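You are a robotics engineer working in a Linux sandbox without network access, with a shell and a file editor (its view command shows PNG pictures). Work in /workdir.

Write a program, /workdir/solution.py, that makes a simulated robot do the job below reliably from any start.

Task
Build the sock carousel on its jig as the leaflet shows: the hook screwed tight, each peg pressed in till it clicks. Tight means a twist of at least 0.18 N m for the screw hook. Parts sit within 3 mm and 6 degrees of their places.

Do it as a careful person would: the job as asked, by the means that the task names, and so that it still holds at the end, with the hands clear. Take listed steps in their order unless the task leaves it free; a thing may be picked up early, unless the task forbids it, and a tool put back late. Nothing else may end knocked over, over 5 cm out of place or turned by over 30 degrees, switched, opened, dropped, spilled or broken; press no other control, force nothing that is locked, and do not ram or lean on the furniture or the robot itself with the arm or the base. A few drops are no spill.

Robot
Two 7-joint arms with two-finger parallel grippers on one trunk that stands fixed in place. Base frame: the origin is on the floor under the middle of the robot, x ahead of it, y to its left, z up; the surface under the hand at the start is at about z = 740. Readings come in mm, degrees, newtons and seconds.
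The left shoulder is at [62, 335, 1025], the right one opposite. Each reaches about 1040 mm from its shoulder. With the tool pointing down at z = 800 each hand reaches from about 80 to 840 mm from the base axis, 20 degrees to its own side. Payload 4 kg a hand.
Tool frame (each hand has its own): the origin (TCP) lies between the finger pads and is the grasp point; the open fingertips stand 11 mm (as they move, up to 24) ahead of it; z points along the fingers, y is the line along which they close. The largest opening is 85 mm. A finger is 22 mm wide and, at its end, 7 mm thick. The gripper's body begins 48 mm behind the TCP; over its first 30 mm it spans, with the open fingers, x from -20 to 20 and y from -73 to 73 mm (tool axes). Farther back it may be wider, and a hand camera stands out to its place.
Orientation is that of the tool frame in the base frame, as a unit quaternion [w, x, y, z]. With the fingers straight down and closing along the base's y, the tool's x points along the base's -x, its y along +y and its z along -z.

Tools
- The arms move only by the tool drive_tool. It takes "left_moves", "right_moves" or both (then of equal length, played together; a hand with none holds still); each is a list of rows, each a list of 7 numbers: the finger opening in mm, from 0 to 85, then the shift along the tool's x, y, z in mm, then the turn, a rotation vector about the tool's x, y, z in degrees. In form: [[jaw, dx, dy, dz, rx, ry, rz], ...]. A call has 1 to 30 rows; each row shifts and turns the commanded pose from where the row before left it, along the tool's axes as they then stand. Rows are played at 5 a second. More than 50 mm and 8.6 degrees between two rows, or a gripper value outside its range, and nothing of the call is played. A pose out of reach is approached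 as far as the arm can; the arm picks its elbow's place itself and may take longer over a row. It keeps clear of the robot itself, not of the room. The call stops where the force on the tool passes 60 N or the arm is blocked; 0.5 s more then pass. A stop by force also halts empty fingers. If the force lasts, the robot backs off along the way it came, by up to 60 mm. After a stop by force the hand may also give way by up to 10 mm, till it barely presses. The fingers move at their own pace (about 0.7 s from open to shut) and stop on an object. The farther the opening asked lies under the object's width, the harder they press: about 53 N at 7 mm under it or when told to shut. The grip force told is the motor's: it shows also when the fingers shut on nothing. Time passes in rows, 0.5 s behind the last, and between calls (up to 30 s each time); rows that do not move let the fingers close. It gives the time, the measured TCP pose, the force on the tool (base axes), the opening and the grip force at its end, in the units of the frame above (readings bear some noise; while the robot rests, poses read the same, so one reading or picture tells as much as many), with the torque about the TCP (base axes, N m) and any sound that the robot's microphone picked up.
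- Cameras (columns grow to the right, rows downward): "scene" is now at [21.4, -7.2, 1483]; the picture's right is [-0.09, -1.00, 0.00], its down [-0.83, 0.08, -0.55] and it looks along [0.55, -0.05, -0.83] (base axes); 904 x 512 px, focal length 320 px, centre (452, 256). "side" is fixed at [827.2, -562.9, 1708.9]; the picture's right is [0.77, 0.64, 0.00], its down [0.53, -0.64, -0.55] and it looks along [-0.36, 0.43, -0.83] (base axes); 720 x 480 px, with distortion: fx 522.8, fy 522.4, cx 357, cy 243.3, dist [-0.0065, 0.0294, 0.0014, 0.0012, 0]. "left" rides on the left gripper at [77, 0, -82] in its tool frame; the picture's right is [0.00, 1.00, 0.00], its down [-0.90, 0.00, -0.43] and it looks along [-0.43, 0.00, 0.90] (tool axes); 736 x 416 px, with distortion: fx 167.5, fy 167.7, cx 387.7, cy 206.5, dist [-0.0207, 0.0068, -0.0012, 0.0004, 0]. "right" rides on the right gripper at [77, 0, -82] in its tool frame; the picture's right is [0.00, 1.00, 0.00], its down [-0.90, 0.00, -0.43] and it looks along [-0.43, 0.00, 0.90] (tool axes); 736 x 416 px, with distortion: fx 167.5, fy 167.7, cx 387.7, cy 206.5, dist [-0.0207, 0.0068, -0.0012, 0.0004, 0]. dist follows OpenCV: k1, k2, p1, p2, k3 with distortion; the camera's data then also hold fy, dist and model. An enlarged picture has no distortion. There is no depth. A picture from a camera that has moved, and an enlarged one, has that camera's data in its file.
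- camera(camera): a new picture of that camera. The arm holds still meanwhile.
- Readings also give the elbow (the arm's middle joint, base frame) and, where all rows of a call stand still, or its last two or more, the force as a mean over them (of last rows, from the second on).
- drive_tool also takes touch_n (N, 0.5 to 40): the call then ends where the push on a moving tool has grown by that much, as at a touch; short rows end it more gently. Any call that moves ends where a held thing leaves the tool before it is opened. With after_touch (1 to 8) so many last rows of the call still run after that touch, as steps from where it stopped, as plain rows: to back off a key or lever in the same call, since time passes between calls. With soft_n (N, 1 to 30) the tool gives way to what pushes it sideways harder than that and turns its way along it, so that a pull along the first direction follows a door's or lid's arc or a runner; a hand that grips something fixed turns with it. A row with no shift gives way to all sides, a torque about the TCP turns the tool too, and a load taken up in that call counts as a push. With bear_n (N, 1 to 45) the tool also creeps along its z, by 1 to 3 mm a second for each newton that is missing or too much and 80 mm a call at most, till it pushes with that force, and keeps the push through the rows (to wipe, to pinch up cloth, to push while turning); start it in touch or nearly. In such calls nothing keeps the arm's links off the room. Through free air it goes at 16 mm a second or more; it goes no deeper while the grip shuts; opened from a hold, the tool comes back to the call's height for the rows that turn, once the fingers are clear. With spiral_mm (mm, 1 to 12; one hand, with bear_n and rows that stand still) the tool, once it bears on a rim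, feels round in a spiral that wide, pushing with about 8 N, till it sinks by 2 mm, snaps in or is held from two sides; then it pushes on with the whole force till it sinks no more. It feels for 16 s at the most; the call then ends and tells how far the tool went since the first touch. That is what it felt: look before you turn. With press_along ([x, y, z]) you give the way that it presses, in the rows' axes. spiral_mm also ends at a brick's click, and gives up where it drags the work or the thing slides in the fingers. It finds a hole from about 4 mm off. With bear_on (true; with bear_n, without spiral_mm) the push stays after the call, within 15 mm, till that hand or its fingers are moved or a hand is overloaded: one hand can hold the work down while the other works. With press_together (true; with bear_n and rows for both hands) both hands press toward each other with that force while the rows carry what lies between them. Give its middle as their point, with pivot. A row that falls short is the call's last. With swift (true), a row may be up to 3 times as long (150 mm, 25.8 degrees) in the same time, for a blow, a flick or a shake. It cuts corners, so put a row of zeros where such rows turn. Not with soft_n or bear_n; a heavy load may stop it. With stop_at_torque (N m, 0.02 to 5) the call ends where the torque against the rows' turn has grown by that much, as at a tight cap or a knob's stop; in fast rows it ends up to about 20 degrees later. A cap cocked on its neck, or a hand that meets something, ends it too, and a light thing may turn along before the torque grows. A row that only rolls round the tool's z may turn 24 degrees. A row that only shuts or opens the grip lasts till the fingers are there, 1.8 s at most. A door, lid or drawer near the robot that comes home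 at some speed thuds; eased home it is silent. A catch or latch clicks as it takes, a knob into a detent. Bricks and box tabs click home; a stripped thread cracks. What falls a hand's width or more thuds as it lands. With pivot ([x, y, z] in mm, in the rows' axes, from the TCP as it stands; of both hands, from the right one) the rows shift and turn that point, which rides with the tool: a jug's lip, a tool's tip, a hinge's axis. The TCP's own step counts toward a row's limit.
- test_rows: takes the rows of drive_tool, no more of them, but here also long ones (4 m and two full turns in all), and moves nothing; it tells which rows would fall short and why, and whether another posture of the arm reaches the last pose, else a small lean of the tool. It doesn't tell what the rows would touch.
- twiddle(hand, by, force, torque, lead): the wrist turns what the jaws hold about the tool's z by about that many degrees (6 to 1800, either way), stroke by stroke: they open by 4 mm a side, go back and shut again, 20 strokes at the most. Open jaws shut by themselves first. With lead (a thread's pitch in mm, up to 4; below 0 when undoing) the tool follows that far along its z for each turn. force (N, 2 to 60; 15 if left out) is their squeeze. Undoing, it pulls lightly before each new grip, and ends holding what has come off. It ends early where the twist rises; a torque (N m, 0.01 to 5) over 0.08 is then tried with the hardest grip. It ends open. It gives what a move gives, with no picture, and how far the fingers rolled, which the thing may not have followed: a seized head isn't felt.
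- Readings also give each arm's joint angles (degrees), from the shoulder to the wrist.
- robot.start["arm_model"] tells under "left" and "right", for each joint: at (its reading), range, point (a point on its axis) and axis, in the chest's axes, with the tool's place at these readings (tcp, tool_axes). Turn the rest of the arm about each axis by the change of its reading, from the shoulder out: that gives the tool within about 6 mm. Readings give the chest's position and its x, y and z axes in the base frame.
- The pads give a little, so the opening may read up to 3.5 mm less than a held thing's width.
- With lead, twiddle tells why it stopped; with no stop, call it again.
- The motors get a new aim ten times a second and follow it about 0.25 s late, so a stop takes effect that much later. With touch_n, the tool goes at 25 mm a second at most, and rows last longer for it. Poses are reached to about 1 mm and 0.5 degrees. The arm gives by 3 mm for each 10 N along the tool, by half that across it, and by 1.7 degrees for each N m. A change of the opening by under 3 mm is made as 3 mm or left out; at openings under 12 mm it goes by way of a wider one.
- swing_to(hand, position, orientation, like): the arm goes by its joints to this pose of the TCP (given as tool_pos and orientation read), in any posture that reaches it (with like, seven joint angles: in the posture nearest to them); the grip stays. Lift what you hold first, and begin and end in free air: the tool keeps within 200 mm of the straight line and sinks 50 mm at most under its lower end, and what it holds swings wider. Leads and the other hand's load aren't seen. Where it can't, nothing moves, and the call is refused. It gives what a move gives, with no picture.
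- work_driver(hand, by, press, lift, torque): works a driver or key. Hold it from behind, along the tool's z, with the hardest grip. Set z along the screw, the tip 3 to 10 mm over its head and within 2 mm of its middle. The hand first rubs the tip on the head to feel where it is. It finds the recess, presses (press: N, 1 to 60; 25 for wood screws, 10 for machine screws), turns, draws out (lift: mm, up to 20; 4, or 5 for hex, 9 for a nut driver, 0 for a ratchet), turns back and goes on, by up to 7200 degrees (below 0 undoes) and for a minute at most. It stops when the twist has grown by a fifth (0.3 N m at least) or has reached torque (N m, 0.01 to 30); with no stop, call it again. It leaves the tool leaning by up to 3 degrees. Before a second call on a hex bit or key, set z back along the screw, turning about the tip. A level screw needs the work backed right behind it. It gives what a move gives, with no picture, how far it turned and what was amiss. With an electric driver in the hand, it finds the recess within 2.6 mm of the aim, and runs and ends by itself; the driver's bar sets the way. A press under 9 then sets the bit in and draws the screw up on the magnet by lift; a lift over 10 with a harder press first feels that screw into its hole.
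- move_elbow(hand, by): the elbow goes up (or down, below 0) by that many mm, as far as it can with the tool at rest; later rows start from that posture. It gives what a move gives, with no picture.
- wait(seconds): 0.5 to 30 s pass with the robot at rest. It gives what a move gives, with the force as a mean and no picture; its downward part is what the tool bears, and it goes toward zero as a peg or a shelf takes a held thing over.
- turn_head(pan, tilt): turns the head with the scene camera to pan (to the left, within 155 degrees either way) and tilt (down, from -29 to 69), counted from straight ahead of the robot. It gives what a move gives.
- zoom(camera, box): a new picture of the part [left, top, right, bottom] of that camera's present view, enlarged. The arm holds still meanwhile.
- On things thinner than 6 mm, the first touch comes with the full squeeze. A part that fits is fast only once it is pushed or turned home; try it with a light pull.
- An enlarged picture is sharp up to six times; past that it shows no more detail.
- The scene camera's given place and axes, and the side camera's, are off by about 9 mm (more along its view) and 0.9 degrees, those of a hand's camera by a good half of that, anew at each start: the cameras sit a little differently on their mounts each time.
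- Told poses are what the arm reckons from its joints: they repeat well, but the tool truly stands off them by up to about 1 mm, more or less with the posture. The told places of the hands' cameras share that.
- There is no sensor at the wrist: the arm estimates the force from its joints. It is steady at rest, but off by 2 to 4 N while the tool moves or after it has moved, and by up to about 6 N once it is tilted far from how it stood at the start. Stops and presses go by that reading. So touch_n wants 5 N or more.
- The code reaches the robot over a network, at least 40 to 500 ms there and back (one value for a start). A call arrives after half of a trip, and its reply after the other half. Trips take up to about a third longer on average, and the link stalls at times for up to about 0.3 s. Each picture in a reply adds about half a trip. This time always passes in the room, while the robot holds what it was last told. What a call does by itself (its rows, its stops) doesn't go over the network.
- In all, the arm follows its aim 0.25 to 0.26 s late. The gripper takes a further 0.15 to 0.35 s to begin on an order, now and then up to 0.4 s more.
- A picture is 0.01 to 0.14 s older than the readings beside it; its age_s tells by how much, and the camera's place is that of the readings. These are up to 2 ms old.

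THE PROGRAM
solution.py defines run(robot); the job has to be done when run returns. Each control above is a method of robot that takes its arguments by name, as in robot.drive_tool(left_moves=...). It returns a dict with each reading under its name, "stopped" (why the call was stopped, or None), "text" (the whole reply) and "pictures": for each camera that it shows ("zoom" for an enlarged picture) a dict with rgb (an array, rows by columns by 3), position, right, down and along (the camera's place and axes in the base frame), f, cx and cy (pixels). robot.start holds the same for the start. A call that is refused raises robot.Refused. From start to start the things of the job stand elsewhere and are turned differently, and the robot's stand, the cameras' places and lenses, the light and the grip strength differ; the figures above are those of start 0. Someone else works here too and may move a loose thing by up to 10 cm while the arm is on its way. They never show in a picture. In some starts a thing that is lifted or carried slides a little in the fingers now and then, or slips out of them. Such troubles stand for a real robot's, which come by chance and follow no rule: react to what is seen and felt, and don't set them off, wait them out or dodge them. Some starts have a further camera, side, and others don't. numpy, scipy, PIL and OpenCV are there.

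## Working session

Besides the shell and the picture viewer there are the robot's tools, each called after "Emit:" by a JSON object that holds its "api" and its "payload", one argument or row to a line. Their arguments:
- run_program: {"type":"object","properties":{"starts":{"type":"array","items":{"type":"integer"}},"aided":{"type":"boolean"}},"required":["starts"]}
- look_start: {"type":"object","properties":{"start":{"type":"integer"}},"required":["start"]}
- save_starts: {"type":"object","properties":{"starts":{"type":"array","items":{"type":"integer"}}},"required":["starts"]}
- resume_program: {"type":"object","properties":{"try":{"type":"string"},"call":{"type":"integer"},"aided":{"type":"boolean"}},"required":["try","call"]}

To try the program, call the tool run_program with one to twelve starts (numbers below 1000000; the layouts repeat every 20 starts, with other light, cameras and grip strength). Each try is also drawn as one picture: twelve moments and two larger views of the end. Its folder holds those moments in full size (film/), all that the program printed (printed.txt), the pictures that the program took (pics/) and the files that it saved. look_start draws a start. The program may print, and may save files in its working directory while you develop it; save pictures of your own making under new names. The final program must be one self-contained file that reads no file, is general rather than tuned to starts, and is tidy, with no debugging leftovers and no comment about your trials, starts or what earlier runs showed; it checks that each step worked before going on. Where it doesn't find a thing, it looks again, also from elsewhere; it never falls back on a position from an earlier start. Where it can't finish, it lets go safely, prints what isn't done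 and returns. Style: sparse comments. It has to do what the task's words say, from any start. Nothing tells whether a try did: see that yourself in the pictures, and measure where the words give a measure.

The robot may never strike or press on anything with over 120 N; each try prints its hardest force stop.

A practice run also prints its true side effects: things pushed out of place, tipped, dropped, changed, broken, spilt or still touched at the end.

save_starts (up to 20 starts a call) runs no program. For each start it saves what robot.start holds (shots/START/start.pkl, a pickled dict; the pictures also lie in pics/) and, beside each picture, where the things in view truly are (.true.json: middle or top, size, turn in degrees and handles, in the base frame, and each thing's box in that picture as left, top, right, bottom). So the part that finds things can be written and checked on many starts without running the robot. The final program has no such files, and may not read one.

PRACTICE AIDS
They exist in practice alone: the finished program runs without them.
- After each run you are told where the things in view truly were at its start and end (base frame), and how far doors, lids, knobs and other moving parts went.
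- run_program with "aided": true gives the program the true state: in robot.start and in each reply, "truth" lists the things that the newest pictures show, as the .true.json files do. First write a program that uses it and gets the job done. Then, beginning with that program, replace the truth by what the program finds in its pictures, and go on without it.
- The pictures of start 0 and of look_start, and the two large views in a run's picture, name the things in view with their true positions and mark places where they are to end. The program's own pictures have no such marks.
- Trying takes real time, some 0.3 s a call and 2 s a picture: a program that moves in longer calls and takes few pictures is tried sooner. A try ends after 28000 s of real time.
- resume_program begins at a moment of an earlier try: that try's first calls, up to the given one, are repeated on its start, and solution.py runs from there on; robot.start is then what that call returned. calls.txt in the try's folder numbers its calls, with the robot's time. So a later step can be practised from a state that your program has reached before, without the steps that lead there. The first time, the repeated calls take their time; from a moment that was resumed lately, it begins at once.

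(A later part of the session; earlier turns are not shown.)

```bash
cd /workdir && cat src/a_geo.py src/b_parts.py src/c_kinds.py
```

```text
"""Builds the sock carousel: hub, four arms, cover, hook, red pegs, yellow pegs.

Lengths are mm, angles degrees. A pose is a 4x4 matrix in the base frame.
"""
from copy import copy
from functools import cache, cached_property, partial
from itertools import islice, product

import cv2
import numpy as np
from scipy import ndimage
from scipy.optimize import linear_sum_assignment
from scipy.spatial.transform import Rotation

TABLE = 740.0


# ---------------------------------------------------------------- poses

def shift(x=0.0, y=0.0, z=0.0):
    T = np.eye(4)
    T[:3, 3] = x, y, z
    return T


def turn(x=0.0, y=0.0, z=0.0):
    T = np.eye(4)
    T[:3, :3] = Rotation.from_rotvec([x, y, z], degrees=True).as_matrix()
    return T


def nudge(v):
    return shift(*v[:3]) @ turn(*v[3:])


def inv(T):
    return np.linalg.inv(T)


def apply(T, P):
    return np.asarray(P, float) @ T[:3, :3].T + T[:3, 3]


def rotvec(T):
    return Rotation.from_matrix(T[:3, :3]).as_rotvec(degrees=True)


def heading(T):
    return np.degrees(np.arctan2(T[1, 0], T[0, 0]))


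def tilt(T):
    return np.degrees(np.arccos(np.clip(T[2, 2], -1, 1)))


def wrap(a, period=360.0):
    return (a + period / 2) % period - period / 2


def ramp(value, low, high):
    return np.clip((value - low) / (high - low), 0, 1)


def unit(v):
    return v / np.maximum(np.linalg.norm(v, axis=-1, keepdims=True), 1e-9)


def apart(A, B):
    return np.linalg.norm(A[:3, 3] - B[:3, 3]), np.linalg.norm(rotvec(inv(A) @ B))


FLIP = turn(y=180)


def downward(x, y, z, yaw=0.0):
    """A tool pose with the fingers down and the camera looking toward `yaw`."""
    return shift(x, y, z) @ turn(z=yaw) @ FLIP


def between(A, B, extra=0.0):
    """Tool poses from A to B, one row apart, turning `extra` degrees more than the shortest way."""
    ends = []
    for T in (A, B):
        lean = unit(np.cross([0, 0, -1], T[:3, 2])) * tilt(T @ FLIP)
        ends.append(np.r_[T[:3, 3], lean, heading(turn(*-lean) @ T @ FLIP)])
    way = ends[1] - ends[0]
    way[6] = wrap(way[6]) + extra
    n = int(max(np.linalg.norm(way[:3]) / 42, np.linalg.norm(way[3:]) / 7.8) + 0.99)
    steps = [ends[0] + way * k / n for k in range(1, n + 1)]
    return [nudge(v[:6]) @ turn(z=v[6]) @ FLIP for v in steps]


# ---------------------------------------------------------------- shapes

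class Shape:
    """Edges to be seen, tubes whose outline is seen, and convex solids that hide things.

    `detail` is the share of the real thing's edges that the shape holds. `marks` are points that tell
    the two sides of a teal thing apart, each followed by 1 where it is bare and 0 where it has a label.
    """

    def __init__(self, step=1.5, detail=0.85):
        self.step, self.detail = step, detail
        self.points, self.tangents = np.zeros((0, 3)), np.zeros((0, 3))
        self.cores, self.axes, self.radii = np.zeros((0, 3)), np.zeros((0, 3)), np.zeros(0)
        self.solids, self.corners, self.marks = [], [], np.zeros((0, 4))

    def _along(self, a, b):
        a, b = np.array(a, float), np.array(b, float)
        n = int(np.linalg.norm(b - a) / self.step + 0.37) + 1
        return a + np.outer((np.arange(n) + 1) / (n + 1), b - a), np.tile(unit(b - a), (n, 1))

    def _edge(self, points, tangents):
        self.points = np.vstack([self.points, points])
        self.tangents = np.vstack([self.tangents, tangents])

    def line(self, a, b):
        self._edge(*self._along(a, b))

    def rectangle(self, x0, x1, y0, y1, z):
        corners = [(x0, y0, z), (x1, y0, z), (x1, y1, z), (x0, y1, z)]
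        for k in range(4):
            self.line(corners[k - 1], corners[k])

    def arc(self, x, y, z, r, start=0.0, end=360.0):
        n = max(8, int(np.radians(end - start) * r / self.step + 0.37))
        a = np.radians(start + (end - start) * (np.arange(n) + 0.5) / n)
        c, s = np.cos(a), np.sin(a)
        self._edge(np.c_[x + r * c, y + r * s, z + 0 * a], np.c_[-s, c, 0 * a])

    def tube(self, a, b, r):
        cores, axes = self._along(a, b)
        self.cores = np.vstack([self.cores, cores])
        self.axes = np.vstack([self.axes, axes])
        self.radii = np.r_[self.radii, np.full(len(cores), r)]

    def prism(self, outline, z0, z1):
        a = np.array(outline, float)
        e = np.roll(a, -1, 0) - a
        n = unit(np.c_[e[:, 1], -e[:, 0], 0 * e[:, 0]])
        sides = np.c_[n, -(n[:, :2] * a).sum(1)]
        self.solids.append(np.vstack([sides, [0, 0, 1, -z1], [0, 0, -1, z0]]))
        self.corners.append(np.array([(x, y, z) for x, y in outline for z in (z0, z1)], float))

    def block(self, x0, x1, y0, y1, z0, z1):
        self.prism([(x0, y0), (x1, y0), (x1, y1), (x0, y1)], z0, z1)

    def drum(self, x, y, r, z0, z1, sides=16):
        a = np.arange(sides) * 2 * np.pi / sides
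        self.prism(np.c_[x + r * np.cos(a), y + r * np.sin(a)], z0, z1)

    def box(self, x0, x1, y0, y1, z0, z1, foot=True):
        self.block(x0, x1, y0, y1, z0, z1)
        self.rectangle(x0, x1, y0, y1, z1)
        if foot:
            self.rectangle(x0, x1, y0, y1, z0)
        for x in (x0, x1):
            for y in (y0, y1):
                self.line((x, y, z0), (x, y, z1))

    def cylinder(self, x, y, r, z0, z1, foot=True):
        self.drum(x, y, r, z0, z1, 24 if r > 10 else 8)
        self.arc(x, y, z1, r)
        if foot:
            self.arc(x, y, z0, r)
        self.tube((x, y, z0), (x, y, z1), r)

    def add(self, other, T=np.eye(4), edges=True):
        if edges:
            self._edge(apply(T, other.points), other.tangents @ T[:3, :3].T)
            self.cores = np.vstack([self.cores, apply(T, other.cores)])
            self.axes = np.vstack([self.axes, other.axes @ T[:3, :3].T])
            self.radii = np.r_[self.radii, other.radii]
            self.marks = np.vstack([self.marks, np.c_[apply(T, other.marks[:, :3]), other.marks[:, 3]]])
        back = inv(T)
        self.solids += [planes @ back for planes in other.solids]
        self.corners += [apply(T, corners) for corners in other.corners]
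        return self

    def moved(self, T):
        return Shape(detail=self.detail).add(self, T)

    def edges(self, eye):
        ray = eye - self.cores
        ray -= self.axes * (ray * self.axes).sum(1, keepdims=True)
        sine = (self.radii / np.maximum(np.linalg.norm(ray, axis=1), self.radii + 0.1))[:, None]
        ray = unit(ray)
        side = np.cross(self.axes, ray) * np.sqrt(1 - sine ** 2)
        r = self.radii[:, None]
        rims = [self.cores + r * (ray * sine + s * side) for s in (1, -1)]
        return np.vstack([self.points, *rims]), np.vstack([self.tangents, self.axes, self.axes])

    def depth(self, eye, rays, margin=0.0):
        """How far each ray, of unit length, goes before it meets a solid."""
        first = np.full(len(rays), np.inf)
        for planes, corners in zip(self.solids, self.corners):
            cone = unit(corners - eye)
            axis = unit(cone.sum(0))
            width = (cone @ axis).min()
            near = np.flatnonzero(rays @ axis > (width - 0.002 if width > 0 else -1))
            if len(near):
                rate = rays[near] @ planes[:, :3].T
                rate[np.abs(rate) < 1e-9] = 1e-9
                t = (margin - planes[:, :3] @ eye - planes[:, 3]) / rate
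                enter = np.where(rate < 0, t, 0).max(1)
                enter[enter >= np.where(rate >= 0, t, np.inf).min(1)] = np.inf
                first[near] = np.minimum(first[near], enter)
        return first

    def hides(self, eye, points, margin=-0.3):
        return self.depth(eye, unit(points - eye), margin) < np.linalg.norm(points - eye, axis=1)

    def outline(self, project, size):
        """The solids as a mask, given a projection of points to pixels."""
        mask = np.zeros(size[::-1], np.uint8)
        for corners in self.corners:
            pixels = np.clip(project(corners), -4000, 4000)
            cv2.fillConvexPoly(mask, cv2.convexHull(np.round(pixels * 8).astype(np.int32)), 1, cv2.LINE_8, 3)
        return mask

    def clearance(self, points, most=40.0):
        """About how far each point stands off the solids."""
        gaps = np.full(len(points), most)
        low, high = points.min(0) - most, points.max(0) + most
        for planes, corners in zip(self.solids, self.corners):
            if (corners.max(0) > low).all() and (corners.min(0) < high).all():
                gaps = np.minimum(gaps, (planes[:, :3] @ points.T + planes[:, 3:]).max(0))
        return gaps

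    @cached_property
    def cloud(self):
        return np.vstack([*self.corners, self.points[::8]])


# ---------------------------------------------------------------- the kit and the gripper

def jig_shape():
    """Origin on the table under the key, x toward one of the forks."""
    s = Shape(3).add(board_shape(), turn(z=45))
    post, fork, screw = Shape(1.5), Shape(2), Shape()
    post.cylinder(0, 0, 22, 12, 69.6)
    post.block(-8, 8, -8, 8, 70, 76)
    post.rectangle(-8, 8, -8, 8, 69.8)
    post.rectangle(-7, 7, -7, 7, 77)
    fork.block(109.6, 123.2, -17.9, 17.9, 12, 82)
    fork.rectangle(109.6, 123.2, -17.9, 17.9, 12)
    for x in (109.6, 123.2):
        fork.line((x, -11, 82.1), (x, 11, 82.1))
    for side in (1, -1):
        y0, y1 = sorted((14 * side, 17.9 * side))
        fork.block(109.6, 123.2, y0, y1, 82, 89.6)
        fork.rectangle(109.6, 123.2, y0, y1, 89.6)
        for x in (109.6, 123.2):
            fork.line((x, 17.9 * side, 12), (x, 17.9 * side, 89.6))
    screw.arc(100.3, 0, 12.5, 4.5)
    for k in range(4):
        s.add(fork, turn(z=90 * k)).add(screw, turn(z=90 * k + 45))
    return s.add(post)


def board_shape():
    s = Shape(3)
    s.box(-119.8, 119.8, -119.8, 119.8, 0, 12, foot=False)
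    return s


def hub_shape():
    s, quarter = Shape(1.2), Shape(1.2)
    s.cylinder(0, 0, 29.1, -2, 10, foot=False)
    s.arc(0, 0, 0, 29.1)
    s.box(-9.7, 9.7, -9.7, 9.7, 10, 21.5)
    s.drum(0, 0, 4, 21.5, 44.4, 8)
    s.tube((0, 0, 21.5), (0, 0, 44.4), 4)
    s.arc(0, 0, 45.3, 3)
    corners = [(10.9, 10.9), (26.8, 10.9), (10.9, 26.8)]
    quarter.prism([*corners[:2], (20.4, 20.4), corners[2]], 10, 21.4)
    for z in (10, 21.4):
        for end in corners[1:]:
            quarter.line((*corners[0], z), (*end, z))
    for corner in corners:
        quarter.line((*corner, 10), (*corner, 21.4))
    quarter.arc(0, 0, 21.4, 28.9, 22, 68)
    quarter.drum(20.1, 0, 2.7, 10, 17.8, 8)
    quarter.tube((20.1, 0, 10), (20.1, 0, 17.8), 2.75)
    quarter.arc(20.1, 0, 18.8, 2.2)
    for k in range(4):
        s.add(quarter, turn(z=90 * k))
    return Shape().add(s, shift(z=2))


def arm_shape():
    """Origin under the middle, x from the pin hole toward the tip."""
    s = Shape(1.5)
    s.box(-74.9, 74.9, -9.9, 9.9, 0, 12)
    s.rectangle(-52.2, -16, -2.05, 2.05, 12)
    s.marks = np.array([(x, 0, z, z == 0) for x in range(-49, -18, 2) for z in (0, 12)], float)
    for z in (0, 12):
        s.arc(-66, 0, z, 3.17)
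        for x in SLOTS.values():
            s.rectangle(x - 10.5, x + 10.5, -5.2, 5.2, z)
    return s


def cover_shape():
    s = Shape(1.5)
    s.cylinder(0, 0, 29, 0, 10)
    s.arc(0, 0, 0, 4.5)
    s.arc(0, 0, 10, 4.5)
    return s


def hook_shape():
    """Origin under the nut, the ring in the x-z plane."""
    s = Shape(1.2, 0.35)
    s.cylinder(0, 0, 14.5, 0, 17.5)
    s.drum(0, 0, 12, 17.5, 19.2)
    s.arc(0, 0, 19.2, 12.1)
    s.drum(0, 0, 2.5, 19, 34, 6)
    path = [(0, 0, 20.5), (0, 0, 34)]
    path += [(20.3 * np.cos(a), 0, 58 + 20.3 * np.sin(a)) for a in np.radians(np.linspace(-44, 188, 14))]
    for a, b in zip(path, path[1:]):
        s.tube(a, b, 3.3)
    for x, _, z in path[1:]:
        s.block(x - 2.2, x + 2.2, -2.2, 2.2, z - 2.2, z + 2.2)
    return s


def peg_head_shape():
    """Origin under the head, x along it; its edges are rounded."""
    s, r = Shape(1.0, 0.5), 1.8
    x, y, z0, z1 = 14 - r, 7 - r, r, 14 - r
    s.block(-14, 14, -y, y, z0, z1)
    s.block(-x, x, -7, 7, z0, z1)
    s.block(-x, x, -y, y, 0, 14)
    s.block(-13.3, 13.3, -6.3, 6.3, 0.7, 13.3)
    for a in (1, -1):
        for z in (z0, z1):
            s.tube((-x, a * y, z), (x, a * y, z), r)
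            s.tube((a * x, -y, z), (a * x, y, z), r)
        for b in (1, -1):
            s.tube((a * x, b * y, z0), (a * x, b * y, z1), r)
    return s


def peg_shape():
    s, legs, face = peg_head_shape(), Shape(), Shape(1.5)
    s.block(-9.4, 9.4, -4.4, 4.4, -13, 0)
    s.rectangle(-3.5, 3.5, -4.4, 4.4, -59.6)
    legs.prism([(-9.5, -15), (-3.8, -59.6), (3.8, -59.6), (9.5, -15)], -4.4, 4.4)
    lines = [[(9.4, 0), (9.4, -13), (1.6, -13), (1.6, -29)], [(0, -44), (2.2, -47.5), (0, -51)],
             [(2.4, -31), (6.3, -15), (9.5, -15), (5.7, -52), (3.5, -59.6)]]
    for line, side in product(lines, (1, -1)):
        for (x0, z0), (x1, z1) in zip(line, line[1:]):
            face.line((side * x0, z0, 0), (side * x1, z1, 0))
    face.arc(0, -34, 0, 2.3)
    return s.add(legs.add(face, shift(z=4.4)).add(face, shift(z=-4.4)), turn(x=90))


def rest_shape():
    s = Shape(3)
    s.block(-110, 110, -55, 55, 0, 70)
    s.rectangle(-110, 110, -55, 55, 70)
    return s


def leaflet_shape():
    """Origin on the table in the middle of the front edge, x toward the back."""
    s, side = Shape(5), Shape()
    side.prism([(0, 0), (195, 0), (124, 266)], -210, 210)
    s.line((0, -210, 0), (0, 210, 0))
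    for y in (-210, 210):
        s.line((0, y, 0), (124, y, 266))
    return s.add(side, turn(x=90))


def finger_reach(gap):
    """How far the fingertips stand ahead of the TCP."""
    return min(24.2, -32.4 + np.sqrt(57.15 ** 2 - (gap / 2 - 5.3) ** 2))


def gripper_boxes(gap):
    """The two pads first, then the knuckles, the body, the camera and the wrist."""
    tip, y = finger_reach(gap), gap / 2
    finger = [(-11, 11, y, y + 9, tip - 37, tip), (-19, 19, y - 2, y + 22, tip - 58, tip - 37),
              (-19, 19, 0, y / 2 + 47, -62, tip - 58)]
    boxes = [(x0, x1, *sorted((side * y0, side * y1)), z0, z1)
             for x0, x1, y0, y1, z0, z1 in finger for side in (1, -1)]
    return boxes + [(-20, 20, -65 - y / 4, 65 + y / 4, -95, -54), (64, 100, -15, 15, -118, -80),
                    (-55, 38, -38, 38, -125, -82), (-45, 80, -46, 46, -168, -125), (-45, 45, -45, 45, -310, -168)]


@cache
def gripper_shape(gap, camera=True):
    s = Shape()
    for box in gripper_boxes(gap)[:None if camera else 7]:
        s.block(*box)
    return s


@cache
def gripper_cloud(gap):
    """Points on the gripper, and the room that each needs."""
    points, needs = [], []
    for k, box in enumerate(gripper_boxes(gap)):
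        low, high = np.reshape(box, (3, 2)).T
        step = 7 if k < 2 else 13 if k < 8 else 24
        grid = np.stack(np.meshgrid(*[np.linspace(a, b, int((b - a) / step) + 2) for a, b in zip(low, high)]), -1)
        points.append(grid[((grid == low) | (grid == high)).any(-1)])
        needs.append(np.full(len(points[-1]), 1.5 if k < 2 else 4.0 if k < 6 else 7.0))
    return np.vstack(points), np.concatenate(needs)


SLOTS = {"red": 4.2, "yellow": 56.1}
JIG, HUB, ARM, COVER, HOOK = jig_shape(), hub_shape(), arm_shape(), cover_shape(), hook_shape()
HEAD, PEG, REST, LEAFLET = peg_head_shape(), peg_shape(), rest_shape(), leaflet_shape()
HOLES = [shift(x, y, 70) for x in (-75, -25, 25, 75) for y in (-30, 30)]
CAMERA = shift(77, 0, -82) @ turn(z=90) @ turn(x=-25.55)


# ---------------------------------------------------------------- kinds of parts and their seats

class Lie:
    """A usual way for a part to lie on the table.

    `height` is that of its upper side, `yaws` are the turns that give outlines of their own, and
    `twins` the further turns that only its marks tell apart.
    """

    def __init__(self, shape, pose, height, yaws=range(0, 360, 10), twins=(0,)):
        self.shape, self.pose = shape.moved(pose), pose
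        self.height, self.yaws, self.twins = height, yaws, twins


class Grip:
    """The tool's pose in the part's frame."""

    def __init__(self, pose, width, cost=0.0):
        self.pose, self.width, self.cost = pose, width, cost


def pinches(tips, width, yaws=(0, 180), leans=(0, 9, -9, 17, -17, 25, -25), cost=0.0, lie=np.eye(4)):
    """Grips from above with the fingertips at `tips`, leaning about the line along which they close."""
    return [Grip(inv(lie) @ shift(*tips) @ shift(z=11 * abs(np.sin(np.radians(lean)))) @ turn(z=yaw) @ turn(y=lean)
                 @ downward(0, 0, finger_reach(width)), width, cost) for yaw in yaws for lean in leans]


def diameters(z, width, cost=0.0):
    return [((0, 0, z), turn(z=a)[:3, 0], width, cost) for a in range(0, 180, 15)]


class Kind:
    """A kind of part.

    `handles` are (point, closing line, width, cost) for gripping it however it lies. It fits its seat
    at the `turns`, enters it `entry` higher up, and is in once it stands less than `slack` too high.
    """

    def __init__(self, name, shape, colour, lies, grips, handles, turns, entry, slack):
        self.name, self.shape, self.colour = name, shape, colour
        self.lies, self.grips, self.handles = lies, grips, handles
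        self.turns, self.entry, self.slack = turns, entry, slack


def hub_kind():
    lies = [Lie(HUB, np.eye(4), 16, (0,), (0, 22, 45, 67))]
    grips = pinches((0, 0, 3), 58, range(45, 360, 90))
    grips += pinches((0, 0, 3), 58, [a for a in range(0, 360, 15) if a % 90 != 45], cost=0.5)
    return Kind("hub", HUB, "white", lies, grips, diameters(6, 58) + diameters(38, 8, 1), range(0, 360, 90), 8, 4)


def arm_kind():
    lies = [Lie(ARM, np.eye(4), 12, range(0, 180, 4), (0, 180)),
            Lie(ARM, shift(z=12) @ turn(x=180), 12, (), (0, 180))]
    grips = [grip for x, cost in ((-8, 0), (7, 0.3), (-26, 0.6)) for grip in pinches((x, 0, 2.5), 20, cost=cost)]
    handles = [((x, 0, 6), line, width, abs(x) / 40) for x in (-55, -26, 0, 30, 60)
               for line, width in (((0, 1, 0), 20), ((0, 0, 1), 12))]
    return Kind("arm", ARM, "teal", lies, grips, handles, (0,), 12, 3.5)


def cover_kind():
    lies = [Lie(COVER, np.eye(4), 10, (0,))]
    handles = diameters(5, 58) + [(apply(turn(z=a), (20, 0, 5)), (0, 0, 1), 10, 1) for a in range(0, 360, 45)]
    return Kind("cover", COVER, "white", lies, pinches((0, 0, 2), 58, range(0, 360, 20)), handles,
                range(0, 360, 40), 24, 4)


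def hook_kind():
    lies = [Lie(HOOK, shift(-35, 0, 14.4) @ turn(y=96) @ turn(z=roll), 12) for roll in (73, -73)]
    grips = list(RING_GRIPS)
    for lie in lies:
        grips += pinches((-26, 0, 3.5), 28, lie=lie.pose)
    for roll in range(3, 360, 10):
        grips += pinches((9.6, 0, 4.5), 19, (90, 270), (0,), 1.0, turn(y=90) @ turn(z=roll))
    handles = diameters(9, 28) + [((0, 0, 9.6), (0, 0, 1), 19, 2), ((0, 0, 76), (0, 1, 0), 7, 2)]
    return Kind("hook", HOOK, "teal", lies, grips, handles, range(0, 360, 20), 14, 3)


def peg_kind(colour):
    handles = [((0, 0, -17), (1, 0, 0), 19, 0), ((0, 0, -24), (0, 1, 0), 9, 0.5),
               ((0, 0, 7), (0, 1, 0), 14, 1), ((0, 0, 7), (1, 0, 0), 28, 1)]
    return Kind(colour + " peg", PEG, colour, [], pinches((0, 0, 3), 14), handles, (0, 180), 61, 12)


RING_GRIPS = pinches((0, 0, 41), 7, leans=(0,))
THUMBS = [grip for yaw in range(0, 360, 90) for lean in (0, 9, -9, 17, -17)
          for grip in pinches((-6 * np.sign(lean), 0, 14.9), 0, (0,), (lean,), yaw % 180 / 300, turn(z=yaw))]
KINDS = {"hub": hub_kind(), "arm": arm_kind(), "cover": cover_kind(), "hook": hook_kind(),
         "red": peg_kind("red"), "yellow": peg_kind("yellow")}


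class Part:
    """A part that isn't built in. It has a `lie` on the table, stands in a hole, or is `stray`."""

    def __init__(self, kind, pose, lie=None, stray=False):
        self.kind, self.pose, self.lie, self.stray = kind, pose, lie, stray

    @property
    def middle(self):
        return apply(self.pose, self.kind.shape.cloud.mean(0))

    def grips(self):
        grips = list(self.kind.grips)
        if tilt(self.pose) < 6 or (self.lie and self.lie.yaws):
            return grips
        up = self.pose[2, :3]
        for point, line, width, cost in self.kind.handles:
            if abs(up @ line) < 0.55:
                across = unit(np.cross(line, up))
                frame = shift(*point)
                frame[:3, :3] = np.c_[across, line, np.cross(across, line)]
                grips += [grip for grip in pinches((0, 0, -3.5), width, cost=cost, lie=inv(frame))
                          if self.kind.shape.clearance(apply(grip.pose, gripper_cloud(width + 8)[0])).min() > 0]
        return grips


class Seat:
    """A place in the carousel, in the jig's frame, and the seat whose part carries it."""

    def __init__(self, kind, place, base=None):
        self.kind, self.place, self.base = KINDS[kind], place, base
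        self.filled = self.done = False
        self.forced = False     # pushed with full force before, with no click: it had clicked already

    def fill(self, filled):
        """A peg isn't done before it has clicked."""
        self.filled, self.done = bool(filled), bool(filled) and self.kind.shape is not PEG


def carousel():
    hub = Seat("hub", shift(z=69.8))
    arms = [Seat("arm", turn(z=90 * k) @ shift(86.1, 0, 82.4), hub) for k in range(4)]
    cover = Seat("cover", shift(z=94.6), hub)
    pegs = [Seat(colour, arm.place @ shift(x, 0, 12), arm) for colour, x in SLOTS.items() for arm in arms]
    return [hub, *arms, cover, Seat("hook", shift(z=104.6), cover), *pegs]
```

```bash
cd /workdir && cat src/d_view.py
```

```text
# ---------------------------------------------------------------- pictures

class View:
    """An enlarged picture from a hand's camera; `mask` holds what stands in the way."""

    def __init__(self, picture, hand):
        self.rgb, self.f, self.hand = picture["rgb"], picture["f"], hand
        self.centre = np.array([picture["cx"], picture["cy"]]) - 0.5
        self.size = np.array(self.rgb.shape[1::-1])
        self.tone = cv2.GaussianBlur(self.rgb.astype(np.float32), (0, 0), 0.9)
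        axes = np.c_[picture["right"], picture["down"], picture["along"]]
        self.told = shift(*picture["position"] - axes @ hand.offset)
        self.told[:3, :3] = Rotation.from_matrix(axes).as_matrix()
        self.tool = self.told @ inv(CAMERA)
        self.mask = Shape()

    @property
    def pose(self):
        return self.told @ self.hand.mount

    @property
    def eye(self):
        return self.pose[:3, 3]

    def behind(self, shape):
        """The same picture, with the shape in the way as well."""
        view = copy(self)
        view.mask = Shape().add(self.mask).add(shape, edges=False)
        return view

    def keyed(self, colour):
        """The same picture; for a peg's colour, with all else blacked out."""
        view = copy(self)
        if colour in SLOTS:
            view.tone = self.tone * np.maximum(ramp(view.tints[colour], 0.1, 0.5), view.glare)[..., None]
            vars(view).pop("contrast", None)
        return view

    def project(self, points):
        q = (points - self.eye) @ self.pose[:3, :3]
        return self.centre + self.f * q[..., :2] / np.maximum(q[..., 2:], 1.0)

    def inside(self, pixels, border=3):
        return ((pixels > border) & (pixels < self.size - 1 - border)).all(-1)

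    def sample(self, image, pixels):
        flat = pixels.reshape(len(pixels), -1, 2).astype(np.float32)
        parts = [cv2.remap(image, flat[k:k + 20000], None, cv2.INTER_LINEAR, borderMode=cv2.BORDER_REPLICATE)
                 for k in range(0, len(flat), 20000)]
        return np.concatenate(parts).reshape(pixels.shape[:-1] + image.shape[2:])

    def shows(self, shape, T, points):
        world = apply(T, points)
        hidden = shape.hides(apply(inv(T), self.eye), points) | self.mask.hides(self.eye, world, 0.3)
        return self.inside(self.project(world)) & ~hidden

    def visible(self, shape, T):
        """Edge points of the shape at T that can be seen, in the shape's own frame."""
        eye = apply(inv(T), self.eye)
        points, tangents = shape.edges(eye)
        keep = self.shows(shape, T, points) & (np.abs((unit(points - eye) * tangents).sum(1)) < 0.97)
        return points[keep], tangents[keep]

    def mismarks(self, shape, T):
        """How far each mark that faces the camera has the wrong colour."""
        points = shape.marks[:, :3]
        facing = shape.clearance(points + 10 * unit(apply(inv(T), self.eye) - points)) > 3
        marks = shape.marks[facing & self.shows(shape, T, points)]
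        u, v = np.round(self.project(apply(T, marks[:, :3]))).astype(int).T
        return np.abs(self.tints["teal"][v, u] - marks[:, 3])

    def normals(self, points, tangents):
        pixels = self.project(points)
        t = unit(self.project(points + 0.2 * tangents) - pixels)
        return pixels, np.stack([-t[..., 1], t[..., 0]], -1)

    def find_edges(self, points, tangents, reach):
        """Looks across each edge, `reach` mm either way, for the picture's nearest strong edge."""
        pixels, normals = self.normals(points, tangents)
        scale = self.f / ((points - self.eye) @ self.pose[:3, 2])
        span = np.maximum(reach * scale, 2.0)[:, None]
        n = int(min(span.max(), 70)) + 2
        steps = np.arange(-n, n + 1.0)
        across = pixels[:, None] + steps[:, None] * normals[:, None]
        along = np.stack([normals[:, 1], -normals[:, 0]], -1)[:, None]
        tone = sum(self.sample(self.tone, across + k * along) for k in (-1.5, 0, 1.5)) / 3
        slope = np.linalg.norm(tone[:, 2:] - tone[:, :-2], axis=2) / 2 / (tone.mean((1, 2))[:, None] + 25)
        mid, steps = slope[:, 1:-1], steps[2:-2]
        peak = (mid >= slope[:, :-2]) & (mid > slope[:, 2:]) & (np.abs(steps) <= span)
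        worth = peak * np.minimum(mid, 0.12) * np.exp(-(steps / span) ** 2)
        best, row = worth.argmax(1), np.arange(len(points))
        a, b, c = slope[row, best], slope[row, best + 1], slope[row, best + 2]
        offset = steps[best] + np.clip((a - c) / np.minimum(2 * (a - 2 * b + c), -1e-9), -1, 1)
        weight = np.clip((b - 0.012) / 0.04, 0, 1) * (worth[row, best] > 0)
        return pixels + offset[:, None] * normals, normals / scale[:, None], weight

    def region(self, shape, T):
        """Rows and columns of pixels that show the shape at T."""
        rows, columns = np.nonzero(shape.outline(lambda points: self.project(apply(T, points)), self.size))
        some = np.linspace(0, len(rows) - 1, min(len(rows), 4999)).astype(int)
        rows, columns = rows[some], columns[some]
        rays = unit(np.c_[np.c_[columns, rows] - self.centre, np.full(len(some), self.f)]) @ self.pose[:3, :3].T
        own = shape.depth(apply(inv(T), self.eye), rays @ T[:3, :3], 0.2)
        seen = own < self.mask.depth(self.eye, rays)
        return rows[seen], columns[seen]

    def explained(self, shape, T):
        """How much of the picture's edges within its outline the shape accounts for, and of how much."""
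        own = self.region(shape, T)
        points, tangents = self.visible(shape, T)
        drawn = np.ones(self.size[::-1], np.uint8)
        for along in np.linspace(-0.8, 0.8, 7):
            u, v = np.round(self.project(apply(T, points + along * tangents))).astype(int).T
            drawn[np.clip(v, 0, self.size[1] - 1), np.clip(u, 0, self.size[0] - 1)] = 0
        scale = self.f / np.linalg.norm(T[:3, 3] - self.eye)
        near = cv2.distanceTransform(drawn, cv2.DIST_L2, 3) < 1.6 + 0.7 * scale
        strength = self.contrast[own]
        return np.array([(strength * near[own]).sum(), strength.sum()])

    @cached_property
    def contrast(self):
        slope = np.linalg.norm(np.dstack(np.gradient(self.tone, axis=(0, 1))), axis=2)
        slope /= cv2.blur(self.tone.mean(2), (9, 9)) + 25
        return ramp(slope - cv2.GaussianBlur(slope, (0, 0), 3), 0.015, 0.06)

    @cached_property
    def glare(self):
        """How far each pixel is overexposed, so that its colour tells nothing."""
        return ramp(self.tone.max(2), 235, 250) * ramp(self.tone.min(2), 130, 180)

    @cached_property
    def tints(self):
        """How much each pixel is of each of the kit's colours, from 0 to 1."""
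        dark, gain = 85.0, 85 / self.hand.grey
        tone = self.tone * gain + 2
        light = tone.mean(2)
        dull = (np.ptp(tone, axis=2) < 0.22 * light) & (light > 30) & (light < 150)
        if dull.mean() > 0.15:
            dark, gain = np.median(light[dull]), gain / np.median(tone[dull] / light[dull, None], axis=0)
        tone = np.minimum(self.tone * gain, 255 * gain.min()) + 2       # highlights stay white
        r, g, b = np.moveaxis(tone / (light[..., None] + 8), 2, 0)
        grey = 1 - ramp(np.abs(r - b), 0.14, 0.26)
        return {"teal": ramp(np.minimum(g, b) - r, 0.05, 0.13),
                "white": grey * ramp(np.log(light / dark), 0.1, 0.75),
                "wood": np.maximum(ramp(r - b, 0.05, 0.2) * ramp(light / dark, 1.0, 1.4), self.glare),
                "red": ramp((r - g) - 1.3 * (g - b), 0.08, 0.2) * ramp(r - g, 0.15, 0.3),
                "yellow": ramp((g - b) - 1.3 * (r - g), 0.1, 0.22) * ramp(g - b, 0.25, 0.4)}


def table_colour(view):
    """How the bare table looks: the commonest colour where it stands."""
    points = lattice((420, -600, TABLE), (800, 600, TABLE + 1), 10).reshape(-1, 3)
    pixels = view.project(points)
    tones = view.sample(view.tone, pixels[view.inside(pixels) & ~view.mask.hides(view.eye, points)])
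    for _ in range(2):
        misses = np.abs(tones - np.median(tones, axis=0)).sum(1)
        tones = tones[misses <= np.median(misses)]
    return np.median(tones, axis=0)


def colour_share(views, shape, T, colour):
    pixels = [(view, view.region(shape, T)) for view in views]
    tints = np.concatenate([view.tints[colour][own] for view, own in pixels])
    weights = np.maximum(tints, np.concatenate([1 - 0.8 * view.glare[own] for view, own in pixels]))
    return tints.sum() / weights.sum() if len(tints) > 20 else 0.0


def coloured(views, kind, T):
    if kind.colour == "white":      # in shadow it looks like the table
        return colour_share(views, kind.shape, T, "teal") < 0.25
    return colour_share(views, kind.shape, T, kind.colour) > 0.35


def solve(stage, spread, reaches):
    """Fits parameters so that model edges meet picture edges.

    stage(v) sets the cameras and returns (view, shape, pose) triples; `spread` is how far each
    parameter may be expected to be from zero. Returns v and the share of edges that were met.
    """
    spread = np.asarray(spread, float)
    v = np.zeros(len(spread))
    share = 0.0
    for reach in reaches:
        pairs = []
        for view, shape, T in stage(v):
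            points, tangents = view.visible(shape, T)
            if len(points):
                pairs.append((points, *view.find_edges(apply(T, points), tangents @ T[:3, :3].T, reach)))
            else:
                pairs.append((points, np.zeros((0, 2)), np.zeros((0, 2)), np.zeros(0)))
        weight = np.concatenate([pair[3] for pair in pairs])
        if len(weight) < 12:
            return v, 0.0

        def misses(u):
            return np.concatenate([((view.project(apply(T, points)) - pixels) * normals).sum(1)
                                   for (view, _, T), (points, pixels, normals, _) in zip(stage(u), pairs)])

        miss = misses(v)
        slopes = np.stack([(misses(v + 0.01 * e) - miss) / 0.01 for e in np.eye(len(v))], 1)
        step, left = np.zeros(len(v)), miss
        for soft in (reach, reach / 2, reach / 4, reach / 4):
            w = weight / (1 + (left / soft) ** 2) ** 2 / max(reach / 2, 0.5) ** 2
            step = -np.linalg.solve(slopes.T @ (slopes * w[:, None]) + np.diag(spread ** -2),
                                    slopes.T @ (w * miss) + v / spread ** 2)
            left = miss + slopes @ step
        v = v + step
        share = np.mean((weight > 0.15) & (np.abs(left) < max(reach / 2, 0.4)))
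    stage(v)
    return v, share


SURE = 0.45     # the score from which a match is believed
FLAT = (20, 20, 0, 0, 0, 20)
COARSE = (8, 6, 4, 3, 2, 2)
FINE = (4, 3, 2, 1.5, 1, 0.7, 0.5)


def fit(views, shape, T, spread=FLAT, reaches=FINE):
    """Refines the pose T; `spread` is the freedom along and about the shape's own axes."""
    spread = np.asarray(spread, float)
    free = np.eye(6)[spread > 0]
    v, share = solve(lambda u: [(view, shape, T @ nudge(u @ free)) for view in views], spread[spread > 0], reaches)
    return T @ nudge(v @ free), share


def match(views, shape, T, spread=FLAT, reaches=FINE):
    """A fit with a score, up to 1, that also counts wrong marks and edges which the shape leaves unexplained."""
    T, share = fit(views, shape, T, spread, reaches)
    explained, of = sum(view.explained(shape, T) for view in views)
    if len(shape.marks):
        wrong = np.concatenate([view.mismarks(shape, T) for view in views])
        share *= 1 - 0.6 * wrong.sum() / max(len(wrong), 6)
    return share * np.sqrt(min(explained / (of * shape.detail + 1e-6), 1)), T


def best_lie(views, lies, ground, reaches):
    """The score, the lie and the ground pose that suit the pictures best near `ground`."""
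    tried = [(*match(views, lie.shape, ground @ turn(z=twin), FLAT, reaches), lie)
             for lie in lies for twin in lie.twins]
    score, ground, lie = max(tried, key=lambda entry: entry[0])
    return score, lie, ground
```

```bash
cd /workdir && cat src/e_hand.py src/f_find.py
```

```text
# ---------------------------------------------------------------- the hands

WRIST, UPPER_ARM, FOREARM = 310.0, 421.0, 314.0
NEAR, FAR = 275.0, 722.0
PARKED = [-30, 15, -10, 95, 2, 71, -10]
MISSES = 2      # after so many failures to put a part in, it is set down and taken anew


class Mishap(Exception):
    """A step went wrong, perhaps at a spot; a new look and another attempt may mend it."""

    def __init__(self, text, spot=None):
        super().__init__(text)
        self.spot = spot


class Blocked(Mishap):
    """A hand can't get somewhere, but nothing has changed."""


def clicks_in(reply):
    return str(reply.get("heard")).count("snap")


class Hand:
    def __init__(self, robot, side):
        self.robot, self.side = robot, side
        self.sign = 1 if side == "left" else -1
        self.shoulder = np.array([62.0, 335.0 * self.sign, 1025.0])
        self.lens = robot.start["pictures"][side]
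        self.reply = robot.start
        self.aim = self.pose
        self.jaw = 85.0
        self.mount = np.eye(4)      # how the camera truly sits
        self.bias = np.eye(4)       # from the pose that the camera gives to the one that is read
        self.jig = None             # the jig as this hand sees it
        self.part = self.hold = None
        self.clicks = 0
        self.misses = 0             # how often the held part failed to go in
        self.failed = []            # tool poses at which something went wrong
        off = apply(inv(self.pose @ CAMERA), self.lens["position"])
        self.offset = off - np.clip(off, -1.5, 1.5)     # of the camera's told place from the usual one
        self.grey = table_colour(View(self.lens, self).behind(gripper_shape(self.gap, False).moved(self.pose)))

    def read(self, name):
        return self.reply[f"{self.side}_{name}"]

    @property
    def pose(self):
        w, x, y, z = self.read("orientation")
        T = shift(*self.read("tool_pos"))
        T[:3, :3] = Rotation.from_quat([x, y, z, w]).as_matrix()
        return T

    @property
    def gap(self):
        return round(self.read("finger_gap"))

    @property
    def force(self):
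        return np.array(self.read("force"))

    def posture(self, T):
        """The wrist's distance from the shoulder, its bend and its roll, with the elbow up."""
        x, y, z = T[:3, :3].T
        way = T[:3, 3] - WRIST * z - self.shoulder
        reach, (c, s) = np.linalg.norm(way), way[:2] / np.hypot(*way[:2])
        pitch = np.arcsin(way[2] / reach) - np.arccos(np.clip(
            (reach ** 2 + FOREARM ** 2 - UPPER_ARM ** 2) / (2 * reach * FOREARM), -1, 1))
        bend = np.arccos(np.clip(z @ [c * np.cos(pitch), s * np.cos(pitch), np.sin(pitch)], -1, 1))
        ahead = np.array([c, s, -0.6])
        return reach, np.degrees(bend), np.degrees(np.arctan2(ahead @ y, ahead @ x))

    def strain(self, T):
        reach, bend, roll = self.posture(T)
        if not (NEAR < reach < FAR and bend < 112 and abs(roll) < 168):
            return np.inf
        return (2 * ramp(reach, 670, FAR) ** 2 + 2 * ramp(-reach, -350, -NEAR) + ramp(bend, 95, 112)
                + ramp(abs(roll), 110, 168))

    def doubt(self, T):
        return 2.5 * sum(distance < 25 and angle < 12 for distance, angle in (apart(T, U) for U in self.failed))

    def within_reach(self, T):
        way = T[:3, 3] - WRIST * T[:3, 2] - self.shoulder
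        reach = np.linalg.norm(way)
        if reach > FAR:
            return shift(*way[:2] * (np.sqrt(FAR ** 2 - way[2] ** 2) / np.hypot(*way[:2]) - 1)) @ T
        return shift(*way * max(NEAR / reach - 1, 0)) @ T

    def rows(self, poses, step=48.0, spin=8.4):
        """Rows through the poses and the aim after each; rounding is carried into the next row."""
        rows, aims, last = [], [self.aim], self.aim
        for goal in poses:
            way, swing = goal[:3, 3] - last[:3, 3], rotvec(inv(last) @ goal)
            n = int(max(1, np.ceil(np.linalg.norm(way) / step), np.ceil(np.linalg.norm(swing) / spin)))
            for part in np.arange(1, n + 1) / n:
                move = inv(aims[-1]) @ shift(*way * part) @ last @ turn(*swing * part)
                row = np.r_[move[:3, 3].round(1), rotvec(move).round(2)]
                rows.append([self.jaw, *row.tolist()])
                aims.append(aims[-1] @ nudge(row))
            last = goal
        return rows, aims

    def can(self, poses):
        rows, _ = self.rows(poses[::-(len(poses) // 28 + 1)][::-1], 1000, 170)
        return "would fall short" not in self.robot.test_rows(**{f"{self.side}_moves": rows})["text"]

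    def drive(self, rows, **options):
        self.reply = self.robot.drive_tool(**{f"{self.side}_moves": rows}, **options)
        self.clicks += clicks_in(self.reply)
        return self.reply

    def swing(self, T, joints):
        x, y, z, w = Rotation.from_matrix(T[:3, :3]).as_quat().tolist()
        self.reply = self.robot.swing_to(hand=self.side, position=T[:3, 3].tolist(), orientation=[w, x, y, z],
                                         like=joints)
        self.aim = self.pose

    def go(self, *poses, step=48.0, spin=8.4, **options):
        """Moves through the poses; False where it was stopped or fell short."""
        rows, aims = self.rows(poses, step, spin)
        for part in np.array_split(np.arange(len(rows)), -(-len(rows) // 30)):
            reply = self.drive([rows[k] for k in part], **options)
            first, self.aim = aims[part[0]], aims[part[-1] + 1]
            if reply["stopped"] or "out of reach" in reply["text"]:
                if "row's line" in str(reply["stopped"]) and len(poses) == 1:
                    way = unit(self.aim[:3, 3] - first[:3, 3])
                    self.aim = shift(*way * (way @ (self.pose - self.aim)[:3, 3])) @ self.aim
                else:
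                    self.aim = self.pose
                self.check_hold()
                return False
        self.check_hold()
        return True

    def rise(self, height, step=15.0):
        return self.go(shift(z=height) @ self.aim, step=step)

    def settle(self, T):
        """Comes to the pose more closely than a single move does."""
        self.go(T @ inv(self.pose) @ self.aim, step=4)
        for gain in (0.5, 1, 1, 1):
            miss = (T - self.pose)[:2, 3]
            if np.hypot(*miss) < 0.35:
                break
            aim = shift(*gain * miss) @ self.aim
            self.go(shift(0, 3, 4) @ aim, shift(z=2) @ aim, aim, step=1.7)

    def pause(self):
        self.drive([[self.jaw, 0, 0, 0, 0, 0, 0]] * 2)

    def grip(self, jaw):
        self.jaw = float(jaw)
        self.drive([[self.jaw, 0, 0, 0, 0, 0, 0]])

    def check_hold(self):
        if self.part and (self.gap < self.hold.width - 4 or "left the tool" in str(self.reply["stopped"])):
            name = self.part.kind.name
            self.grip(0)
            self.hold.width, self.misses = self.gap, MISSES
            if self.gap < 3:
                self.part = None
            raise Mishap(f"the {name} has slipped in or out of the {self.side} hand")

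    def release(self, jaw):
        self.part = None
        self.grip(jaw)

    @property
    def load(self):
        """The held part in the tool's frame."""
        return self.part.kind.shape.moved(inv(self.hold.pose)) if self.part else Shape()

    def look(self, points, border=8.0):
        """An enlarged picture that takes in the points, with a border in mm."""
        size = np.array(self.lens["rgb"].shape[1::-1])
        q = apply(inv(self.pose @ CAMERA @ self.mount), points)
        scale = self.lens["f"] / np.maximum(q[:, 2:], 20)
        pixels = scale * q[:, :2] + [self.lens["cx"], self.lens["cy"]]
        low, high = (pixels - scale * border).min(0), (pixels + scale * border).max(0)
        return self.zoom((low + high) / 2, ((high - low) / size).max())

    def zoom(self, middle, share):
        size = np.array(self.lens["rgb"].shape[1::-1])
        half = size / 2 * np.clip(share, 1 / 6, 0.9)
        middle = np.clip(middle, half, size - half)
        box = np.round(np.r_[middle - half, middle + half]).astype(int).tolist()
        view = View(self.robot.zoom(camera=self.side, box=box)["pictures"]["zoom"], self)
        view.mask.add(gripper_shape(self.gap, False), view.tool).add(self.load, view.tool, False)
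        self.bias = inv(view.tool) @ self.pose
        return view


# ---------------------------------------------------------------- finding things

CELL = 2.5
GROUND = np.stack(np.meshgrid(np.arange(80, 980, CELL), np.arange(-720, 720, CELL)), -1)


def footprint(shape, T, half):
    return shape.outline(lambda points: apply(T, points)[:, :2] / CELL + half, (2 * half + 1,) * 2)


def grown(mask, mm):
    return cv2.dilate(mask, cv2.getStructuringElement(cv2.MORPH_ELLIPSE, (2 * int(mm / CELL) + 1,) * 2))


class Survey:
    """Pictures of the table from above, merged into ground plans."""

    def __init__(self, views):
        self.views = views
        self.known = Shape()

    def plan(self, colour, height):
        points = np.dstack([GROUND, np.full(GROUND.shape[:2], TABLE + height)])
        total, weight = np.zeros(GROUND.shape[:2], np.float32), 1e-6
        for view in self.views:
            pixels = view.project(points)
            free = 1 - Shape().add(view.mask).add(self.known).outline(view.project, view.size)
            steep = unit(view.eye - points)[..., 2] ** 12
            w = view.sample(cv2.erode(free, None).astype(np.float32), pixels) * view.inside(pixels) * steep
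            total += w * view.sample(view.tints[colour].astype(np.float32), pixels)
            weight = weight + w
        return (total / weight).astype(np.float32)

    def search(self, colour, height, shape, yaws, count=1, rim=None):
        """The best places on the table for the shape, with their scores."""
        plan = self.plan(colour, height)
        half = int((np.linalg.norm(shape.cloud[:, :2], axis=1).max() + 30) / CELL)
        best, turned = np.full(plan.shape, -1.0), np.zeros(plan.shape)
        for yaw in yaws:
            own = footprint(shape, turn(z=yaw), half)
            band = footprint(rim, turn(z=yaw), half) if rim else grown(own, 13) - grown(own, 3)
            score = cv2.filter2D(plan, -1, own / own.sum() - band / band.sum(), borderType=cv2.BORDER_CONSTANT)
            turned[score > best] = yaw
            best = np.maximum(best, score)
        found = []
        for _ in range(count):
            cell = np.unravel_index(best.argmax(), best.shape)
            T = shift(*GROUND[cell], TABLE) @ turn(z=turned[cell])
            found.append((best[cell], T))
            taken = shape.outline(lambda p: (apply(T, p)[:, :2] - GROUND[0, 0]) / CELL, best.shape[::-1])
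            best[(grown(taken, 15) > 0) | (np.linalg.norm(GROUND - GROUND[cell], axis=2) < 20)] = -1
        return found

    def showing(self, shape, T, count=1):
        """The pictures that show the shape at T best."""
        points = apply(T, shape.cloud)

        def worth(view):
            seen = view.inside(view.project(points)) & ~view.mask.hides(view.eye, points)
            seen &= ~self.known.hides(view.eye, points, -3)
            return seen.mean() ** 2 * view.f / np.linalg.norm(view.eye - T[:3, 3]) ** 2
        return sorted(self.views, key=worth, reverse=True)[:count]

    def refine(self, shape, T, spread=FLAT, count=1):
        return fit(self.showing(shape, T, count), shape, T, spread, COARSE)

    def confirmed(self, shape, guesses, spread=FLAT):
        """The pose, of (score, pose) guesses, that colours and edges bear out best, or None."""
        tried = [(score, *self.refine(shape, T, spread)) for score, T in guesses if score > 0.2]
        score, T, share = max(tried, key=lambda entry: entry[0] + entry[2], default=(0, None, 0))
        return T if share > 0.3 and score + share > 0.9 else None

    def jig(self):
        guesses = self.search("wood", 12, board_shape(), range(-45, 45, 3), 3)
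        return self.confirmed(JIG, [(score, T @ turn(z=45)) for score, T in guesses], (20, 20, 5, 0, 0, 10))

    def rest(self):
        return self.confirmed(REST, self.search("wood", 70, REST, range(0, 180, 4), 4))

    def leaflet(self):
        foot, front = Shape(), Shape()
        foot.block(2, 22, -210, 210, 0, 1)
        front.block(-22, -2, -210, 210, 0, 1)
        (score, T), = self.search("white", 0, foot, range(-50, 51, 2), rim=front)
        return self.refine(LEAFLET, T, count=3)[0] if score > 0.25 else None

    def pegs(self, rest):
        """The pegs that stand in the rest."""
        found = []
        for hole in HOLES:
            views = self.showing(HEAD, rest @ hole, 2)
            share, colour = max((colour_share([view], HEAD, rest @ hole, colour), colour)
                                for colour in SLOTS for view in views)
            if share > 0.35:
                found.append(Part(KINDS[colour], rest @ hole))
        return found

    def lying(self, wanted):
        """Parts that lie on the table, as many of each kind as `wanted` lists at the most."""
        guesses = []
        for kind in dict.fromkeys(wanted):
            for lie in (lie for lie in kind.lies if lie.yaws):
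                for score, ground in self.search(kind.colour, lie.height, lie.shape, lie.yaws, 6):
                    if score > 0.42:
                        edges, _, ground = best_lie(self.showing(lie.shape, ground), [lie], ground, COARSE)
                        guesses.append((score + edges, Part(kind, ground @ lie.pose, lie)))
        found, wanted = [], list(wanted)
        for score, part in sorted(guesses, key=lambda guess: -guess[0]):
            if score > 0.85 and part.kind in wanted and not any(overlap(part, other) for other in found):
                wanted.remove(part.kind)
                found.append(part)
        return found


def overlap(a, b):
    points = apply(inv(b.pose) @ a.pose, a.kind.shape.cloud)
    return np.mean(b.kind.shape.clearance(points) < 5) > 0.3


def carve(views, colour, points, alike):
    """Which points may, and which seem to, lie in something of this colour other than the things `alike`."""
    seen, agree, fresh = np.zeros((3, len(points)))
    for view in views:
        pixels = view.project(points)
        clear = view.inside(pixels) & ~view.mask.hides(view.eye, points, 1.0)
        tinted = clear & (view.sample(view.tints[colour].astype(np.float32), pixels) > 0.35)
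        known = cv2.dilate(alike.outline(view.project, view.size), None, iterations=3)
        seen += clear
        agree += tinted
        fresh += tinted & (view.sample(known, pixels) == 0)
    may = agree >= 0.8 * seen
    return may, may & (fresh >= 2)


def lattice(low, high, step):
    return np.stack(np.meshgrid(*[np.arange(a, b, step) for a, b in zip(low, high)], indexing="ij"), -1)


def lumps(grid, solid):
    """The connected sets of solid points, the largest first."""
    labels, count = ndimage.label(solid.reshape(grid.shape[:3]), np.ones((3, 3, 3)))
    sizes = np.bincount(labels.ravel(), minlength=count + 1)[1:]
    return [grid[labels == k + 1] for k in np.argsort(-sizes)[:8] if sizes[k] >= 5]


def traces(views, colour, alike):
    """Spots, on the table or up on something, where an unknown thing of this colour seems to be."""
    grid = lattice((*GROUND[0, 0], TABLE + 4), (*GROUND[-1, -1], TABLE + 150), 7)
    return [lump.mean(0) for lump in lumps(grid, carve(views, colour, grid.reshape(-1, 3), alike)[1])]


def likely_poses(shape, grid, may, lump, count):
    """Poses in which the shape covers the lump and keeps to where it may be, found by random climbs."""
    rng, step = np.random.default_rng(0), grid[0, 0, 1, 2] - grid[0, 0, 0, 2]
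    middle = shape.cloud.mean(0)
    own = lattice(shape.cloud.min(0) - 30, shape.cloud.max(0) + 30, 2)
    gaps = np.maximum(shape.clearance(own.reshape(-1, 3)), 0).reshape(own.shape[:3])
    body, lump = rng.choice(own[gaps == 0], 120) - middle, rng.choice(lump, 120)
    outside = ndimage.distance_transform_edt(~may.reshape(grid.shape[:3])) * step

    def read(field, cells):
        return ndimage.map_coordinates(field, np.moveaxis(cells, -1, 0), order=1, mode="nearest").mean(1)

    def cost(turns, places):
        R = turns.as_matrix()
        world = body @ R.transpose(0, 2, 1) + places[:, None]
        inner = (lump - places[:, None]) @ R + middle
        return (read(outside, (world - grid[0, 0, 0]) / step) + np.maximum(TABLE - world[..., 2], 0).mean(1)
                + 0.5 * read(gaps, (inner - own[0, 0, 0]) / 2))

    turns, places = Rotation.from_quat(rng.normal(size=(200, 4))), np.tile(lump.mean(0), (200, 1))
    costs = cost(turns, places)
    for size in np.geomspace(1, 0.05, 250):
        tried = (Rotation.from_rotvec(rng.normal(0, 0.5 * size, (200, 3))) * turns,
                 places + rng.normal(0, 7 * size, (200, 3)))
        new = cost(*tried)
        better = (new < costs)[:, None]
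        turns = Rotation.from_quat(np.where(better, tried[0].as_quat(), turns.as_quat()))
        places, costs = np.where(better, tried[1], places), np.minimum(new, costs)
    poses = []
    for k in np.argsort(costs):
        T = shift(*places[k]) @ turn(*turns[int(k)].as_rotvec(degrees=True)) @ shift(*-middle)
        if len(poses) < count and all(apart(T, U)[0] > 8 or apart(T, U)[1] > 18 for U in poses):
            poses.append(T)
    return poses


def stray_pose(views, kind, spot, alike):
    """The score and the pose of a part that lies in any way near the spot."""
    grid = lattice((*spot[:2] - 100, TABLE + 1.5), (*spot[:2] + 100, TABLE + 200), 3)
    may, seems = carve(views, kind.colour, grid.reshape(-1, 3), alike)
    found = lumps(grid, seems)
    if not found:
        return 0.0, None
    lump = max(found, key=lambda points: len(points) ** 0.5 / (25 + np.linalg.norm(points.mean(0) - spot)))
    free = (6, 6, 6, 12, 12, 12)
    rough = [match(views[::2], kind.shape, T, free, COARSE) for T in likely_poses(kind.shape, grid, may, lump, 24)]
    rough.sort(key=lambda entry: -entry[0])
    middle = shift(*(kind.shape.cloud.min(0) + kind.shape.cloud.max(0)) / 2)
    twins = [rough[0][1] @ middle @ turn(*half) @ inv(middle) for half in 180 * np.eye(3)]
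    return max((match(views, kind.shape, T, free) for T in [T for _, T in rough[:4]] + twins),
               key=lambda entry: entry[0])
```

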